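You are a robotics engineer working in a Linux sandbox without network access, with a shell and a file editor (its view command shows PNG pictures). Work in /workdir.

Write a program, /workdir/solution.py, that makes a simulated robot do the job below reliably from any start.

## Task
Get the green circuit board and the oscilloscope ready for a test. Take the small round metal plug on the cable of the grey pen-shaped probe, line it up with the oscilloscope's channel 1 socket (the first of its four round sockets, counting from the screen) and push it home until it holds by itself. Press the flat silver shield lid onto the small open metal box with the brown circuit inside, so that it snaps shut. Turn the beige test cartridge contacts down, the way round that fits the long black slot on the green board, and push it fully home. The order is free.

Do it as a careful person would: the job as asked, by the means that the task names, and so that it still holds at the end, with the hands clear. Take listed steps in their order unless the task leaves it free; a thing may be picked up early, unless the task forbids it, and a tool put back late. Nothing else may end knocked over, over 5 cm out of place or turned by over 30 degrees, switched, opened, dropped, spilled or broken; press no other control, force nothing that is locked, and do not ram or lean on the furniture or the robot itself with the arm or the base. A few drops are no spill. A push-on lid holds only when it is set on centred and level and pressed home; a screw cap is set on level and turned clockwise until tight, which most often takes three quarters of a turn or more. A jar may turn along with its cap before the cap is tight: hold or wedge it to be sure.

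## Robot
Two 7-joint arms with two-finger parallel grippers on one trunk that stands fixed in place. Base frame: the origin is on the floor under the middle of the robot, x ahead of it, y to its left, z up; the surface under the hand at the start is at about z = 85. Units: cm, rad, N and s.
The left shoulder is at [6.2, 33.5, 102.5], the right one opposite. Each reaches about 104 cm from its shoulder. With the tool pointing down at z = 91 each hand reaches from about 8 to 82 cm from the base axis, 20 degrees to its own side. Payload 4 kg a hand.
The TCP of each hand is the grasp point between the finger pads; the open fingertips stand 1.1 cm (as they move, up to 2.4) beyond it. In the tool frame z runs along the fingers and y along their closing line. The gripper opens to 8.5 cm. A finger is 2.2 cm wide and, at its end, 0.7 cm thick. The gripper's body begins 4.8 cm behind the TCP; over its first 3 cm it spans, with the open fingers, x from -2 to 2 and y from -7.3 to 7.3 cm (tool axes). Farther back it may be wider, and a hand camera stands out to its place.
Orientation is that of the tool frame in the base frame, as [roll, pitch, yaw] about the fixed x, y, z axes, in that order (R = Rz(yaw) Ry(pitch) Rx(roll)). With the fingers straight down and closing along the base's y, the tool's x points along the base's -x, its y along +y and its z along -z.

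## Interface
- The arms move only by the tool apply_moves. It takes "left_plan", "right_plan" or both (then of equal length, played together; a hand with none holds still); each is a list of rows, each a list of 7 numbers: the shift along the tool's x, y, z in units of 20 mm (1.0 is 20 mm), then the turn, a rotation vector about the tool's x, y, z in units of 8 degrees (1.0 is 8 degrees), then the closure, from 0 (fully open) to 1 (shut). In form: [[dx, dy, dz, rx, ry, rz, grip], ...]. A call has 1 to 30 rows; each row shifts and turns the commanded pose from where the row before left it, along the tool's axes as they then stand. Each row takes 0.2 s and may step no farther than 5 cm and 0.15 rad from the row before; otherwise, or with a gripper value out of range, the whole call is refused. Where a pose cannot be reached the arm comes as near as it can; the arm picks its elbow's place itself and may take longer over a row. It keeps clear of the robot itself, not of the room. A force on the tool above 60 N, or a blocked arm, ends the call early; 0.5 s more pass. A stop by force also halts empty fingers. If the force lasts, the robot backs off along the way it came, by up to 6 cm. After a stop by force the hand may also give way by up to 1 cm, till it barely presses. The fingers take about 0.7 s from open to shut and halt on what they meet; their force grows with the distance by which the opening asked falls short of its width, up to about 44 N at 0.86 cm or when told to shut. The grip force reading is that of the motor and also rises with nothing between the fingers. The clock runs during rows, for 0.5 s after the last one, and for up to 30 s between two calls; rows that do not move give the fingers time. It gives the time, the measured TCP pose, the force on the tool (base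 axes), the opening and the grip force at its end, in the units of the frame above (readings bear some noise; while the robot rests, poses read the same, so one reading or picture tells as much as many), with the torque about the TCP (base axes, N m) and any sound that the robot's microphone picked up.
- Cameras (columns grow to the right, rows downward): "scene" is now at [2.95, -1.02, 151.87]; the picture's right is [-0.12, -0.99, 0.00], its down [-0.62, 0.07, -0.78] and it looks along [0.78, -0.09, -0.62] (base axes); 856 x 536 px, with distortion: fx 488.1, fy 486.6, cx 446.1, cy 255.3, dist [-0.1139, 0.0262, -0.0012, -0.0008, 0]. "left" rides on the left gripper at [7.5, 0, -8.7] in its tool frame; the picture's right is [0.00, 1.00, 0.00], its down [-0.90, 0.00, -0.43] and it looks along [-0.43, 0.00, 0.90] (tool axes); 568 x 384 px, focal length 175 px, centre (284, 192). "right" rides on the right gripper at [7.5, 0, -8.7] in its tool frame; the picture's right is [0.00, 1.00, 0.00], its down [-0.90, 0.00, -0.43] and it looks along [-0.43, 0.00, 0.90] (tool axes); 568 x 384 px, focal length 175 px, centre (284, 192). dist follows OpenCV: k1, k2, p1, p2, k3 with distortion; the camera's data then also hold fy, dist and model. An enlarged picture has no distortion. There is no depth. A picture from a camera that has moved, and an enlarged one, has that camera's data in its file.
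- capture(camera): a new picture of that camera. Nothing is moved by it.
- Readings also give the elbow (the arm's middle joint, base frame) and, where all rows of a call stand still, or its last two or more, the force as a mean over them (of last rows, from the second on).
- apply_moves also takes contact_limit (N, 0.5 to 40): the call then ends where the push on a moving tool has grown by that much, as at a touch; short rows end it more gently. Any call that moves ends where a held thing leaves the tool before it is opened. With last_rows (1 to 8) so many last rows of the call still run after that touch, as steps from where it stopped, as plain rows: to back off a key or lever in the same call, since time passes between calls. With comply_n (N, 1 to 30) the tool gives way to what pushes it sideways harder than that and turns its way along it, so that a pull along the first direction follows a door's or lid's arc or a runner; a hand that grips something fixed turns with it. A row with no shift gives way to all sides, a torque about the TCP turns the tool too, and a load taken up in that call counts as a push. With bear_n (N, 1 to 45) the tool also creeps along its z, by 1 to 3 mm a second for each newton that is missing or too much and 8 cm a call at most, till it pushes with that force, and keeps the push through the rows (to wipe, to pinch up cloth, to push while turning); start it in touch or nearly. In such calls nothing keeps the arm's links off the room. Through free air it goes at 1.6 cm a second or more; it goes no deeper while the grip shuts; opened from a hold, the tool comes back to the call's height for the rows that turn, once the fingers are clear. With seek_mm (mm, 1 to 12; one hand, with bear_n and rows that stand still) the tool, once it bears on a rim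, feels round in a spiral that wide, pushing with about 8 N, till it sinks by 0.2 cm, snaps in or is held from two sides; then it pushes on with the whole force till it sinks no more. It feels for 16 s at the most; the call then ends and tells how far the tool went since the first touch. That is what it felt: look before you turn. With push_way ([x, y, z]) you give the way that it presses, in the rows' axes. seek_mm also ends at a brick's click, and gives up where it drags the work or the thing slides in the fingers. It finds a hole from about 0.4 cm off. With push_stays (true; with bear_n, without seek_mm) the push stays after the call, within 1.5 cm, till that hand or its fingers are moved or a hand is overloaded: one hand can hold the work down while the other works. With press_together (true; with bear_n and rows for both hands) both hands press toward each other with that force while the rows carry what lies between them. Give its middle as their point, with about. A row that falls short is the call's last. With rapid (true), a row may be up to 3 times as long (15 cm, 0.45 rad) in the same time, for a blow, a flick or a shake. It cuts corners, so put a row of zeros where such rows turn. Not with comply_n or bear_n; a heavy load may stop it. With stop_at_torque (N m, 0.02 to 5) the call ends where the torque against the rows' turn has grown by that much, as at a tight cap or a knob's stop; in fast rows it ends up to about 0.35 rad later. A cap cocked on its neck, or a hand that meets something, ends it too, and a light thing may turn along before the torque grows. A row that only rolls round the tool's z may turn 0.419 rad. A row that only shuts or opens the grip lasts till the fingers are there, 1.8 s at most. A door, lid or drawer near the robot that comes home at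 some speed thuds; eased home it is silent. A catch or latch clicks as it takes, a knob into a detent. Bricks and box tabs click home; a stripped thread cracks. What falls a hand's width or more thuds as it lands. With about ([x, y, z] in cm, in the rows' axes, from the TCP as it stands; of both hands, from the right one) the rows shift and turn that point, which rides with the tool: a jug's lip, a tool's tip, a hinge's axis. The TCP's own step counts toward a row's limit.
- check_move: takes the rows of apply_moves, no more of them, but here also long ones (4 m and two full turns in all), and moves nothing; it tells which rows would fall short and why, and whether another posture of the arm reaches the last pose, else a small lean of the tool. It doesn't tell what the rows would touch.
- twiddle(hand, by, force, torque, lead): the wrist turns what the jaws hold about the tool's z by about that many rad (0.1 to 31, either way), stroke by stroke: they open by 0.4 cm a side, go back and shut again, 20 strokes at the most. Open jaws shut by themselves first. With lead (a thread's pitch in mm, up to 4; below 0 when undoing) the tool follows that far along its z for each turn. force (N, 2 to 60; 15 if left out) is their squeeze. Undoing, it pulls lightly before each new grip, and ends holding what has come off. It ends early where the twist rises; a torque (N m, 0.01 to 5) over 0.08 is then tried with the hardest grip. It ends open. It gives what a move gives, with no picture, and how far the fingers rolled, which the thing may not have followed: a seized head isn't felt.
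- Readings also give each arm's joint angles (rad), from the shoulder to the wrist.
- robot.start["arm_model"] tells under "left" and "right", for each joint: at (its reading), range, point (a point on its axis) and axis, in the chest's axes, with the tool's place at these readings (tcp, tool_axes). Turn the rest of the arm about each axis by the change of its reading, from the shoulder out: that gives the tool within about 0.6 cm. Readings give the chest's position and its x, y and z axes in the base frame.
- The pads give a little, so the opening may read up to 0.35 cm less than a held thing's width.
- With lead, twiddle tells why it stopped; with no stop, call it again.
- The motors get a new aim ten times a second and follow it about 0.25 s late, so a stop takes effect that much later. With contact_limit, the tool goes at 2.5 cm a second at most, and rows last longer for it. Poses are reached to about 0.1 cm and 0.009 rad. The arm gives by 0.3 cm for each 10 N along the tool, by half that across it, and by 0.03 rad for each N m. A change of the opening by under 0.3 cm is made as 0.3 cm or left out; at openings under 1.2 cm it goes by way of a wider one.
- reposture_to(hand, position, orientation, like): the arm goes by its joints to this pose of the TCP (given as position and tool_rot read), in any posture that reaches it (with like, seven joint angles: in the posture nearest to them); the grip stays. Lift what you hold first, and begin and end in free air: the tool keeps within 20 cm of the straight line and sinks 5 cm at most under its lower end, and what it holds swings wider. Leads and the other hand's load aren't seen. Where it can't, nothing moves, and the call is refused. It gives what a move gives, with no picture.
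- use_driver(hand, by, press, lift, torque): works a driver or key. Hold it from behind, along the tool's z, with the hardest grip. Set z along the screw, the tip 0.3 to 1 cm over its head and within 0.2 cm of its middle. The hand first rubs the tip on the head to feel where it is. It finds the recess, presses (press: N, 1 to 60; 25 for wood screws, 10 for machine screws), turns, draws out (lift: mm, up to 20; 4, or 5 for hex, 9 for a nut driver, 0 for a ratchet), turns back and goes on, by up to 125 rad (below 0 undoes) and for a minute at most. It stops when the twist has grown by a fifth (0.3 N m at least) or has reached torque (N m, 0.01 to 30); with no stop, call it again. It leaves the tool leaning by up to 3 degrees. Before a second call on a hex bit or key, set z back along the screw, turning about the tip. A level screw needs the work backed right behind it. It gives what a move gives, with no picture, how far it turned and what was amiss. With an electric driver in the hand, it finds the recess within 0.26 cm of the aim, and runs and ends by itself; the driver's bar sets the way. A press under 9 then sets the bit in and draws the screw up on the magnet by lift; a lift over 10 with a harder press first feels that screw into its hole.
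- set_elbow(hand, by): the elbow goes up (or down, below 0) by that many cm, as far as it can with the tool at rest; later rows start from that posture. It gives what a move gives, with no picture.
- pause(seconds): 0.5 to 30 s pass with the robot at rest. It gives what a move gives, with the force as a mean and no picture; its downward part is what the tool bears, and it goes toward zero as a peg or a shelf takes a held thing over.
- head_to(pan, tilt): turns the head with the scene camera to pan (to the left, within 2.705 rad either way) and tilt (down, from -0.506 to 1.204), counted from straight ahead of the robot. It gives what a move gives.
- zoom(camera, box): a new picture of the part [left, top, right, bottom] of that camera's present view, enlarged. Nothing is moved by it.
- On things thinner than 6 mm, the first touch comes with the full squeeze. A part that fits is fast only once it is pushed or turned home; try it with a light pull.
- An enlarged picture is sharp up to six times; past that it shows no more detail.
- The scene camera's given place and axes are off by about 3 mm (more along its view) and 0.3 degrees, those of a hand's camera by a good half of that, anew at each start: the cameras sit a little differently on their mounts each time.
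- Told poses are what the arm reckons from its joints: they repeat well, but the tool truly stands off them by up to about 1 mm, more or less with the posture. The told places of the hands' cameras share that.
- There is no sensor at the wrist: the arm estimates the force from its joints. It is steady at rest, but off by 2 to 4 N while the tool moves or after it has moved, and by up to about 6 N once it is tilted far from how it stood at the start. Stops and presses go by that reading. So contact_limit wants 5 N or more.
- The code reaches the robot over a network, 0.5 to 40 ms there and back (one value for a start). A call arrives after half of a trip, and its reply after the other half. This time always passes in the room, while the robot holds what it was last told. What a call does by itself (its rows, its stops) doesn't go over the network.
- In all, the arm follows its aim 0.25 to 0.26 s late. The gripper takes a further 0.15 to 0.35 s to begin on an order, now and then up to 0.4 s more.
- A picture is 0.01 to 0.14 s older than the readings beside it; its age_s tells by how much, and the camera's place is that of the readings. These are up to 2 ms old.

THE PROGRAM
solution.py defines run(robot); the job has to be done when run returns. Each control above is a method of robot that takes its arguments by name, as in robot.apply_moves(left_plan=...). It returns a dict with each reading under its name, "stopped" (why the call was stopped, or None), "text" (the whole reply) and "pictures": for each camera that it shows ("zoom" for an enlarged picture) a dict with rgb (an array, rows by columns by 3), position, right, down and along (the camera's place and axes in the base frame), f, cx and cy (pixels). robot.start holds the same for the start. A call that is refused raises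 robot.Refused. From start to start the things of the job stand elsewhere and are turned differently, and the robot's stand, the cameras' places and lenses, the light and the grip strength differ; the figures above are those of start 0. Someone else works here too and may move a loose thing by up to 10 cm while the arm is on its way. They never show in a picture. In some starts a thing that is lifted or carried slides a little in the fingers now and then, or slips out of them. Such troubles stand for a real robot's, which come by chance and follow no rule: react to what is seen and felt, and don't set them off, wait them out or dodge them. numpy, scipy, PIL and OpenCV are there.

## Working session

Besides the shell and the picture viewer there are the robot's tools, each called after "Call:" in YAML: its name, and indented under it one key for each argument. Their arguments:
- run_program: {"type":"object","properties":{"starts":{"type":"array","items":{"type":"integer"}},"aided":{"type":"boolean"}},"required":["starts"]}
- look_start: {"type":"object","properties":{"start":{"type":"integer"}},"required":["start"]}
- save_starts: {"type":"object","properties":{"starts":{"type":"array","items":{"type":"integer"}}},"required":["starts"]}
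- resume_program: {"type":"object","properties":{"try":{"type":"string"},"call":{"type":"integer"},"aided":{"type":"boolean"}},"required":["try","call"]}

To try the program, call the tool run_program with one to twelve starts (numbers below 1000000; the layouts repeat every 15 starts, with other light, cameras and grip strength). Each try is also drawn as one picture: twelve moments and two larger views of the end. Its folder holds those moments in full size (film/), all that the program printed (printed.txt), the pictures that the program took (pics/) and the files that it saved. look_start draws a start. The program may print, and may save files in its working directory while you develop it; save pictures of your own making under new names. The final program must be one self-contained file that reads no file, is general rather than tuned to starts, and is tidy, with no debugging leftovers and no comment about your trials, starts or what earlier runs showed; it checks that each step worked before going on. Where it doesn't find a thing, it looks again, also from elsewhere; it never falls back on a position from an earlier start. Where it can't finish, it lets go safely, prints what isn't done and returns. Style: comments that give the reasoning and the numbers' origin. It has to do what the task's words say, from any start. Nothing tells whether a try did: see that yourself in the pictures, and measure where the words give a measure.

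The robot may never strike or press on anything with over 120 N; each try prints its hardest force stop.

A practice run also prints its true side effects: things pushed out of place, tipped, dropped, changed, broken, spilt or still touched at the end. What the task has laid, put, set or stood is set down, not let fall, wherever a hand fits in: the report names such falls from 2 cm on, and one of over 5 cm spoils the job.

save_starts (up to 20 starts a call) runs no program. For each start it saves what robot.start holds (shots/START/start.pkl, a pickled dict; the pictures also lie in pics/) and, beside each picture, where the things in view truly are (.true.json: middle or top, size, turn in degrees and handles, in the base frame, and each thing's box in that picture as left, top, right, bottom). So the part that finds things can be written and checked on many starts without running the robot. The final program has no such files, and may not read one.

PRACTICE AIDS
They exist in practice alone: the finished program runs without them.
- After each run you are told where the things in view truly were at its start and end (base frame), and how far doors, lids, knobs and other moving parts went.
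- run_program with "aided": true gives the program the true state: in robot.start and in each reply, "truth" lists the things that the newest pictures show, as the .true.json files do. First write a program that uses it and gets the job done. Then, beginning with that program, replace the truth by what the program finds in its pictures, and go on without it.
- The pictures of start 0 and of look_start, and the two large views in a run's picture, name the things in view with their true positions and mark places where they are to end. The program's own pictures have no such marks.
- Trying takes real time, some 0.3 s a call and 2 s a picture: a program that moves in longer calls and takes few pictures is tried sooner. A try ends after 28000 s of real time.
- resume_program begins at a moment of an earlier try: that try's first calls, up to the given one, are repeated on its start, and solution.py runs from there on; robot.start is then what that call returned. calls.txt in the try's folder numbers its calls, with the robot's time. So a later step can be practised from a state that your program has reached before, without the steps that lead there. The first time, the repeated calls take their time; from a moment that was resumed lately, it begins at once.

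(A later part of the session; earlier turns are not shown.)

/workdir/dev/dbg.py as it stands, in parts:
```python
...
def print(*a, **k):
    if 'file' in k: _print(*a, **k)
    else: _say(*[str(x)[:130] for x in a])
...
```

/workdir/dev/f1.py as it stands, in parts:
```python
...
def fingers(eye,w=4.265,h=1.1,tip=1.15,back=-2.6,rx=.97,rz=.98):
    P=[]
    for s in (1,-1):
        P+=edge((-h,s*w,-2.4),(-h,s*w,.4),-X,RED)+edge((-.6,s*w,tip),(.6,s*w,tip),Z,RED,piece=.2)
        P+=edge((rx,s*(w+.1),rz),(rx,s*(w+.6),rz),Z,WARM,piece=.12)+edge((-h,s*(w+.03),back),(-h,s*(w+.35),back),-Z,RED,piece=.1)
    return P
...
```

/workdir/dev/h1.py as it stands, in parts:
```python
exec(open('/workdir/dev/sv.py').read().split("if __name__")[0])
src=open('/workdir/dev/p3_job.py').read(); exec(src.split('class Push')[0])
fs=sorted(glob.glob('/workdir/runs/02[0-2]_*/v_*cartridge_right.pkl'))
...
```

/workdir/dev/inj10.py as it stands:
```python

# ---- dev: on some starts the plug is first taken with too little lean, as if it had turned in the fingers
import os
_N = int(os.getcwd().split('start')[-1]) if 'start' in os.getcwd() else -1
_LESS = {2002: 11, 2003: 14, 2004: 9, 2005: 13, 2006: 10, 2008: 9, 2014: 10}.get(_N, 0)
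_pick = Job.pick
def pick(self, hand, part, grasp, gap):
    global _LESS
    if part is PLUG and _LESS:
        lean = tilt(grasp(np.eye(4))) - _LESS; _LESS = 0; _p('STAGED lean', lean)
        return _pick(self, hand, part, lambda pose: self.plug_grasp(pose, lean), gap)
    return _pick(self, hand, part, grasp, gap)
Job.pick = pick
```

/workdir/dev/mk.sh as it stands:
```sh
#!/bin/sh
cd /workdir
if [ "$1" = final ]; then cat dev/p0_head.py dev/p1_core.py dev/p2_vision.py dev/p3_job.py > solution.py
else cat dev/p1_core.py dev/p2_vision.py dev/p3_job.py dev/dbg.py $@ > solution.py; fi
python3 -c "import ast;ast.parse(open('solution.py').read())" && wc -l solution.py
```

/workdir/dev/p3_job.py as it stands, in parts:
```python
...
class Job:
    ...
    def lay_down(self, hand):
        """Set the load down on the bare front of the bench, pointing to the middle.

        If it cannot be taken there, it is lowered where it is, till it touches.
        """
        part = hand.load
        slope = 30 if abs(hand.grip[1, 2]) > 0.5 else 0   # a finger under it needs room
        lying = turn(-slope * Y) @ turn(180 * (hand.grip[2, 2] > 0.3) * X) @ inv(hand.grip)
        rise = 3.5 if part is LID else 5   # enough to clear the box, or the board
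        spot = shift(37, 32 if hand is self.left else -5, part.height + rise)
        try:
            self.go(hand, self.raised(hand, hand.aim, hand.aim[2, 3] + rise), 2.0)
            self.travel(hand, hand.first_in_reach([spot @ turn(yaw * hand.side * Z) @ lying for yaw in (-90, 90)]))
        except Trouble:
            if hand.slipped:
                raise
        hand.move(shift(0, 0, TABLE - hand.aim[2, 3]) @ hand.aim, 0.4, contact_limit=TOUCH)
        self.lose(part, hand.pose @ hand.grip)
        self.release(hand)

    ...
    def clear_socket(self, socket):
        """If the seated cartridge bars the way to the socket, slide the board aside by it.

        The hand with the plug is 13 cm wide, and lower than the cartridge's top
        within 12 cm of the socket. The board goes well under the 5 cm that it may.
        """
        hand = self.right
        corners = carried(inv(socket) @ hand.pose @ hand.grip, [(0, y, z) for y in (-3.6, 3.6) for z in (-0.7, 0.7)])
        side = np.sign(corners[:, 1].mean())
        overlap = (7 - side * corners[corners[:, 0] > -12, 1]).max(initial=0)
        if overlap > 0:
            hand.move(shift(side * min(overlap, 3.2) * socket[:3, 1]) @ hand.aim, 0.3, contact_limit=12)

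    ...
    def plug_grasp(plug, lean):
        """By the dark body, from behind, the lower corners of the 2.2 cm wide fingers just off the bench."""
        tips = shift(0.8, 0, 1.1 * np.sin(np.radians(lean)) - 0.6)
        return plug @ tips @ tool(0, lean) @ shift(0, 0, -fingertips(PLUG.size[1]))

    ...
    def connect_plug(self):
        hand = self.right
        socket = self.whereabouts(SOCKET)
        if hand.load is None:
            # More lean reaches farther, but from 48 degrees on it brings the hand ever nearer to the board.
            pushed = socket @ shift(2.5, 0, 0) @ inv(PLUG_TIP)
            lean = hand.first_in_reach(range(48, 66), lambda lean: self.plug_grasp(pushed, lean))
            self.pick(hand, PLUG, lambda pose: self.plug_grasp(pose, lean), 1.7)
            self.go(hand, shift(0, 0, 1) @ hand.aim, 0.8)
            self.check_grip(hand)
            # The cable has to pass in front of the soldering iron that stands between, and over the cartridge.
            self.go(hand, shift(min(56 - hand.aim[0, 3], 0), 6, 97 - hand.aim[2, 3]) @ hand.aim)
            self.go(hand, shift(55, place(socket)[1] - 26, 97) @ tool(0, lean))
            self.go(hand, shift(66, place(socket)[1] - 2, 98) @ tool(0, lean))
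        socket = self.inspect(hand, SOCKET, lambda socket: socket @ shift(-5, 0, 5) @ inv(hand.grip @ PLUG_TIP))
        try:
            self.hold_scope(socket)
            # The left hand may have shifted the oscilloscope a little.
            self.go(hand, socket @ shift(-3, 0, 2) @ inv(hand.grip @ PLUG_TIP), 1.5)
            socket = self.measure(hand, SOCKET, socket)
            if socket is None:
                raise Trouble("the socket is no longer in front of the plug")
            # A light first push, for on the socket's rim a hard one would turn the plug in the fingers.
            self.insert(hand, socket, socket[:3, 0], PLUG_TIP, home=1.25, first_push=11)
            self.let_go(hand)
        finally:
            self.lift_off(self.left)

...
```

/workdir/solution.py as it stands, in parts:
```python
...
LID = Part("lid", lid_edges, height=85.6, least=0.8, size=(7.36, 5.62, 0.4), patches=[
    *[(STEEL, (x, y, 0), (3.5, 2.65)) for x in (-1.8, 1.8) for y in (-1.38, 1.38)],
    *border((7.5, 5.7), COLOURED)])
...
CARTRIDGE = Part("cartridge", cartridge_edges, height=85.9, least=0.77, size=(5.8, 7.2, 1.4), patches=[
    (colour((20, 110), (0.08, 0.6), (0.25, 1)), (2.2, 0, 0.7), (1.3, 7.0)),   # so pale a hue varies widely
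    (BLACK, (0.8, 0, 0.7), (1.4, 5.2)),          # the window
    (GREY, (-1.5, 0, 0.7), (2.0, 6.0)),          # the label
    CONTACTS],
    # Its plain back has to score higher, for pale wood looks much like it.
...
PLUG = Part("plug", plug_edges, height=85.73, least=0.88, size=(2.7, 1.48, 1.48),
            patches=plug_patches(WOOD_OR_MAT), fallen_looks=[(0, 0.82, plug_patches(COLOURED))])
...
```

```bash
cd /workdir; cp dev/final_v11.py solution.py; for r in runs/049_*; do echo $r; grep -E 'STAGED|lined up plug|LAY|seize plug|DONE plug|out of reach|SEEK' $r/log.txt | cut -c1-170; done
```

```text
runs/049_start2002
104.9 LAY DOWN lid
127.6 LAY DOWN lid
257.2 STAGED lean 39.99999999999999
277.5 seize plug call 191 opening 1.47 grip 33.7 F [ 1.2 -0.6  3. ] tcp z 87.65 in tool [-0.62 -0.01  1.94]
316.4 LAY DOWN plug
427.6 seize plug call 275 opening 1.54 grip 33.6 F [ 1.1 -1.2  2.6] tcp z 87.94 in tool [-0.91  0.05  2.1 ]
459.1 lined up plug call 297 [-0.26  0.02  0.02  0.05 -0.17  0.03] twist -27 strain 0.77 lean 53 q7 -37
472.9 DONE plug call 310 by sight moved [-0.02 -0.02 -0.05 -0.72 -5.07 -0.72] match 0.91 at [88.36  5.79 88.25]
runs/049_start2003
143.8 STAGED lean 34.0
164.0 seize plug call 118 opening 1.47 grip 35.7 F [-1.3  1.4  1.2] tcp z 87.82 in tool [-0.72  0.01  1.98]
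198.3 lined up plug call 140 [-0.34 -0.03 -0.03 -0.27  0.16  0.03] twist -20 strain 0.90 lean 34 q7 134
200.8 SEEK plug
226.7 DONE plug call 152 by sight moved [-0.01  0.01 -0.   -0.18 -0.03  0.11] match 0.91 at [87.91 -4.03 88.35]
runs/049_start2005
147.3 STAGED lean 46.99999999999999
168.2 seize plug call 120 opening 1.48 grip 40.9 F [ 1.3 -2.8 -1.2] tcp z 87.58 in tool [-0.63 -0.01  1.93]
205.2 LAY DOWN plug
281.5 seize plug call 181 opening 1.51 grip 41.0 F [ 1.2 -0.7 -1.1] tcp z 87.28 in tool [-0.66  0.01  1.9 ]
314.6 lined up plug call 203 [-0.28  0.01 -0.    0.01  0.01 -0.03] twist -30 strain 0.83 lean 59 q7 93
327.4 DONE plug call 216 by sight moved [ 0.03 -0.03 -0.1  -0.37 -3.68 -0.45] match 0.85 at [88.36 10.89 88.19]
runs/049_start2008
146.0 STAGED lean 39.0
167.9 seize plug call 118 opening 1.48 grip 38.6 F [0.1 3.  1.8] tcp z 87.71 in tool [-0.71  0.01  2.  ]
207.3 LAY DOWN plug
282.9 seize plug call 179 opening 1.48 grip 39.0 F [-1.5  2.6  3.2] tcp z 87.48 in tool [-0.61  0.01  1.96]
313.3 lined up plug call 200 [-0.27  0.06  0.01 -0.01  0.05  0.03] twist -27 strain 0.82 lean 50 q7 -31
325.4 DONE plug call 212 by sight moved [-0.01 -0.02  0.04 -0.7  -3.88  0.03] match 1.00 at [88.21  5.85 88.26]
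runs/049_start2012
165.9 seize plug call 117 opening 1.48 grip 35.6 F [-0.5 -0.6 -0.3] tcp z 87.49 in tool [-0.64  0.03  1.98]
202.2 lined up plug call 139 [-0.29  0.   -0.02 -0.06 -0.12  0.09] twist -23 strain 0.73 lean 47 q7 125
213.7 DONE plug call 151 by sight moved [-0.06  0.05  0.11 -0.39 -4.55 -0.08] match 0.97 at [88.1  0.9 88.3]
runs/049_start2014
161.3 STAGED lean 38.0
183.3 seize plug call 122 opening 1.48 grip 27.1 F [-0.1  1.  -0.9] tcp z 87.63 in tool [-0.54  0.05  1.92]
221.6 LAY DOWN plug
300.8 seize plug call 183 opening 1.48 grip 27.5 F [1. 3. 1.] tcp z 87.53 in tool [-0.54 -0.02  1.9 ]
332.1 lined up plug call 205 [-0.32  0.04  0.01  0.14  0.13  0.14] twist -27 strain 0.82 lean 49 q7 -29
343.8 DONE plug call 217 by sight moved [-0.04  0.    0.11  0.14  0.76  0.12] match 0.97 at [88.02  5.83 88.3 ]
runs/049_start2015
166.1 seize plug call 117 opening 1.52 grip 35.3 F [ 0.9 -1.1  0.3] tcp z 87.57 in tool [-0.61 -0.    1.99]
198.4 lined up plug call 139 [-0.29  0.05  0.   -0.06 -0.14  0.32] twist -23 strain 0.74 lean 47 q7 126
209.7 DONE plug call 151 by sight moved [-0.02  0.04  0.05  0.11  0.38  0.  ] match 0.91 at [88.03  1.   88.25]
runs/049_start2018
166.4 seize plug call 119 opening 1.48 grip 31.1 F [ 3.9 -0.8 -1.3] tcp z 87.51 in tool [-0.61  0.01  1.96]
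201.0 lined up plug call 141 [-0.28  0.   -0.04 -0.02  0.1   0.27] twist -20 strain 0.63 lean 47 q7 128
203.3 SEEK plug
224.3 DONE plug call 154 by sight moved [-0.04 -0.02  0.09  0.13  0.04  0.17] match 0.94 at [87.97 -4.11 88.35]
```

```bash
cd /workdir; sed -n '/STAGED/,$p' runs/049_start2002/log.txt | cut -c1-190 | head -50; ls runs/049_start2002/film; sed -n 208,262p runs/049_start2002/calls.txt | tr '\n' ';'
```

```text
257.2 STAGED lean 39.99999999999999
258.2 locate plug head [ 71.1  -53.8   85.73   0.     1.  ] [0.99]
267.4 locate plug v37 [ 70.4  -54.    85.73   2.     1.  ] [0.98]
267.4 measure plug v38 [ 70.44 -54.    85.69  -0.14   0.  ] match [1.]
270.1 measure plug v39 [ 70.46 -53.99  85.76  -0.13   0.  ] match [1.]
275.3   call 189 STOP stopped in row 9 (right hand): the force on the tool changed by as much as was asked; the  []
277.5 seize plug call 191 opening 1.47 grip 33.7 F [ 1.2 -0.6  3. ] tcp z 87.65 in tool [-0.62 -0.01  1.94]
278.6 grip right plug v40 [0.03 0.   0.01] [ 0.03 -0.13 -0.03] match 0.94 4 open 1.47
289.0 locate socket v41 [90.    5.9  88.25  0.    1.  ] [0.63]
289.0 measure socket v42 [89.92  5.86 88.3  -0.11  0.  ] match [0.92]
298.4 unfold left [-146.   17. -119.   94.   16.   85.   -3.] [-1. 20. -0. 72.  0. 88.  1.] 7.0 s
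305.9   call 205 STOP stopped in row 10 (left hand): the force on the tool changed by as much as was asked; the  []
309.4 measure socket v43 [89.93  5.82 88.31 -0.2   0.  ] match [0.91]
310.6 grip right plug v44 [-0.06 -0.01  0.1 ] [-0.01  2.05  0.02] match 1.00 4 open 1.47
315.3 #213 Trouble: as the plug lies in the fingers, the arm is too short to push it home.
316.4 LAY DOWN plug
324.7   call 218 STOP stopped in row 10 (right hand): the force on the tool changed by as much as was asked; the ['heard: click, click, click']
348.0 locate socket head [90.5   6.1  88.25  0.    1.  ] [0.83]
351.1 locate plug head [  47.71    9.06   85.73 -104.      1.  ] [0.83 0.83 0.82 0.86 0.86 0.86]
368.7 unfold right [-109.   42. -127.   93. -138. -104.  140.] [-2. 20. -2. 72.  1. 88.  1.] 17.6 s
372.9 locate plug v45 [48.01  2.76 85.73 62.    1.  ] [0.89 0.85 0.81 0.9  0.86 0.82]
375.4 locate plug v46 [48.11  2.86 85.73 60.    1.  ] [0.86 0.82 0.82 0.88 0.82 0.81]
375.4 measure plug v47 None match [0.76 0.7  0.7  0.67]
378.9 locate plug v48 [48.11  2.86 85.73 60.    1.  ] [0.85 0.81 0.83 0.85 0.84 0.84]
378.9 measure plug v49 [48.83  4.63 88.05 50.61 63.59] match [0.7  0.67 0.64 0.61]
385.3 measure plug v50 None match [0.76 0.76 0.73 0.73]
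385.3 #249 Trouble: the plug is no longer under the hand.
391.7 locate plug v51 [ 41.73   5.53  85.73 148.     1.  ] [0.82 0.84 0.78 0.85 0.84 0.85]
400.1 locate plug v52 [ 35.63  -5.37  85.73 112.     1.  ] [0.92 0.9  0.87 0.93 0.91 0.87]
406.0 locate plug v53 [ 35.83  -5.37  85.73 110.     1.  ] [0.91 0.9  0.87 0.92 0.91 0.88]
406.0 measure plug v54 [ 35.77  -5.26  86.29 110.42   5.98] match [0.7  0.7  0.67 0.67]
410.7 locate plug v55 [ 36.07  -5.66  86.83 104.     1.  ] [0.9  0.9  0.89 0.91 0.91 0.9 ]
410.7 measure plug v56 None match [0.64 0.48 0.48 0.48]
414.2 locate plug v57 [ 36.07  -5.66  86.83 106.     1.  ] [0.88 0.89 0.88 0.9  0.9  0.89]
414.2 measure plug v58 [ 35.62  -5.13  85.98 110.65  30.78] match [0.88 0.88 0.76 0.7 ]
419.7 measure plug v59 [ 36.06  -5.1   86.06 116.57   7.9 ] match [1. 1. 1. 1.]
425.4   call 273 STOP stopped in row 4 (right hand): the force on the tool changed by as much as was asked; the  []
427.6 seize plug call 275 opening 1.54 grip 33.6 F [ 1.1 -1.2  2.6] tcp z 87.94 in tool [-0.91  0.05  2.1 ]
428.7 grip right plug v60 [ 0.14  0.01 -0.11] [-0.09  1.38  0.07] match 1.00 4 open 1.54
439.5 locate socket v61 [89.9   5.8  88.25  0.    1.  ] [0.71]
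439.5 measure socket v62 [89.89  5.76 88.22 -0.22  0.  ] match [0.97]
443.2 unfold left [-33.  -8.  12.  95.  -1.  83.  16.] [-1. 20. -1. 72.  0. 88.  0.] 2.3 s
450.9   call 289 STOP stopped in row 10 (left hand): the force on the tool changed by as much as was asked; the  []
453.5 measure socket v63 [89.87  5.76 88.26 -0.28  0.  ] match [0.98]
454.8 SLID right plug v64 [-0.45  0.    0.54] [ 0.02 -3.06 -0.02] match 0.88 4 open 1.47
459.1 lined up plug call 297 [-0.26  0.02  0.02  0.05 -0.17  0.03] twist -27 strain 0.77 lean 53 q7 -37
460.4    push d 0.11 [ 0.11  0.    0.03  0.05 -0.17  0.03] F [-2.   0.1  0.1] left F [-1.6  2.2 28.3]
461.7    push d 0.29 [ 0.29 -0.    0.01 -0.02  0.05 -0.  ] F [-6.  -1.1  0.6] left F [-1.4  2.2 28.2]
462.8    push d 0.43 [ 0.43 -0.01  0.04 -0.06  0.17 -0.06] F [-9.4 -2.7  1.2] left F [-1.2  2.3 28.1]
463.7    push d 0.48 [ 0.48 -0.    0.03 -0.06  0.28 -0.11] F [-11.4  -2.8   1.6] left F [-1.   2.1 28. ]
00_0s.png
01_26s.png
02_50s.png
03_74s.png
04_98s.png
05_124s.png
06_161s.png
07_202s.png
08_253s.png
09_318s.png
10_411s.png
11_484s.png
208 309.4 s zoom;209 310.6 s apply_moves;210 310.6 s zoom;211 312.3 s apply_moves;212 313.8 s apply_moves;213 315.3 s apply_moves;214 316.4 s apply_moves;215 317.9 s apply_moves;216 321.2 s apply_moves;217 322.1 s apply_moves;218 324.7 s apply_moves;219 326.6 s apply_moves;220 328.3 s apply_moves;221 334.2 s apply_moves;222 335.5 s apply_moves;223 339.6 s apply_moves;224 340.8 s head_to;225 340.8 s zoom;226 342.3 s head_to;227 342.3 s zoom;228 343.8 s head_to;229 343.8 s zoom;230 345.1 s head_to;231 345.1 s zoom;232 346.6 s head_to;233 346.6 s zoom;234 348.0 s head_to;235 348.1 s zoom;236 351.1 s apply_moves;237 368.7 s reposture_to;238 371.6 s apply_moves;239 372.9 s apply_moves;240 372.9 s zoom;241 375.4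 s apply_moves;242 375.5 s zoom;243 376.6 s zoom;244 378.9 s apply_moves;245 378.9 s zoom;246 380.2 s zoom;247 382.8 s apply_moves;248 385.3 s apply_moves;249 385.3 s zoom;250 388.0 s apply_moves;251 389.5 s apply_moves;252 390.8 s apply_moves;253 391.7 s apply_moves;254 391.7 s zoom;255 394.5 s apply_moves;256 398.8 s apply_moves;257 400.1 s apply_moves;258 400.1 s zoom;259 406.0 s apply_moves;260 406.0 s zoom;261 407.2 s zoom;262 410.7 s apply_moves;
```

View /workdir/runs/049_start2002/film.png

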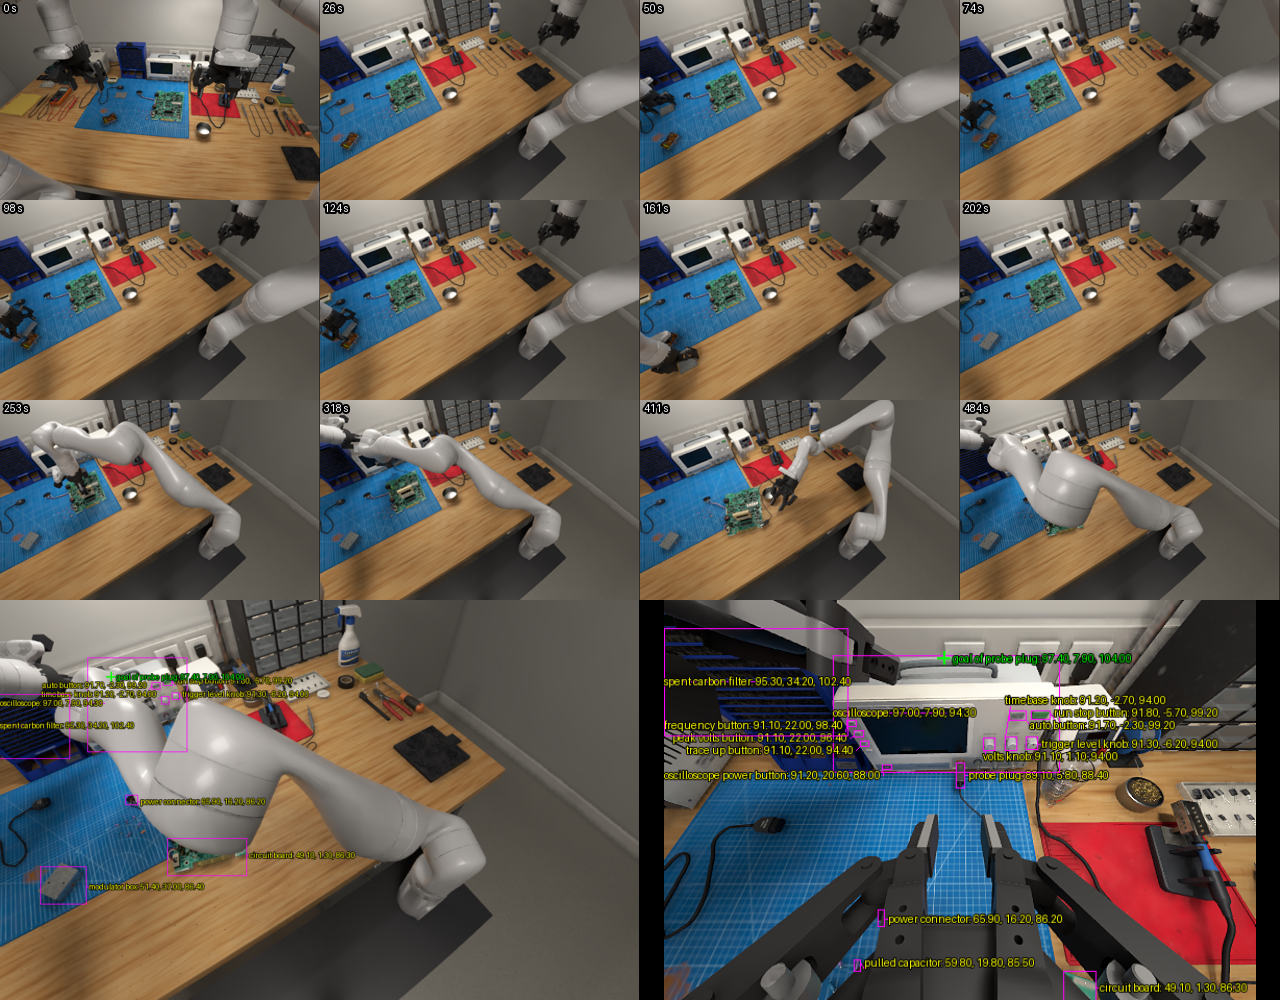

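```bash
cd /workdir; python3 - <<'E'
p='/workdir/dev/p3_job.py'; s=open(p).read()
def rep(a,b):
    global s
    assert s.count(a)==1,a
    s=s.replace(a,b)
rep('''        rise = 3.5 if part is LID else 5   # enough to clear the box, or the board
''','''        rise = {LID: 3.5, CARTRIDGE: 5, PLUG: 10}[part]   # clear of the box, the board, the standing cartridge
''')
rep('''            # More lean reaches farther, but from 48 degrees on it brings the hand ever nearer to the board.
''','''            # More lean reaches farther but brings the hand nearer to the board. At 54 degrees
            # it is still clear, and has reach to spare should the cable turn the plug in the fingers.
''')
rep('range(48, 66), lambda lean: self.plug_grasp(pushed, lean)','range(54, 66), lambda lean: self.plug_grasp(pushed, lean)')
rep('within 12 cm of the socket.','within 13 cm of the socket.')
rep('corners[:, 0] > -12','corners[:, 0] > -13')
open(p,'w').write(s)
E
sed -i 's/^_LESS = .*/_LESS = {2002: 16, 2017: 17, 2019: 16, 2020: 13, 2029: 16, 2027: 23}.get(_N, 0)/' dev/inj10.py; sh dev/mk.sh dev/inj10.py; awk 'length>120{print FILENAME": "FNR" too long"}' dev/p3_job.py
python3 -c "
print([(s,s%15) for s in (2002,2017,2019,2020,2029,2027,2044,2038,2033,2042,2037,2040)])"
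```

```text
1576 solution.py
[(2002, 7), (2017, 7), (2019, 9), (2020, 10), (2029, 4), (2027, 2), (2044, 4), (2038, 13), (2033, 8), (2042, 2), (2037, 12), (2040, 0)]
```

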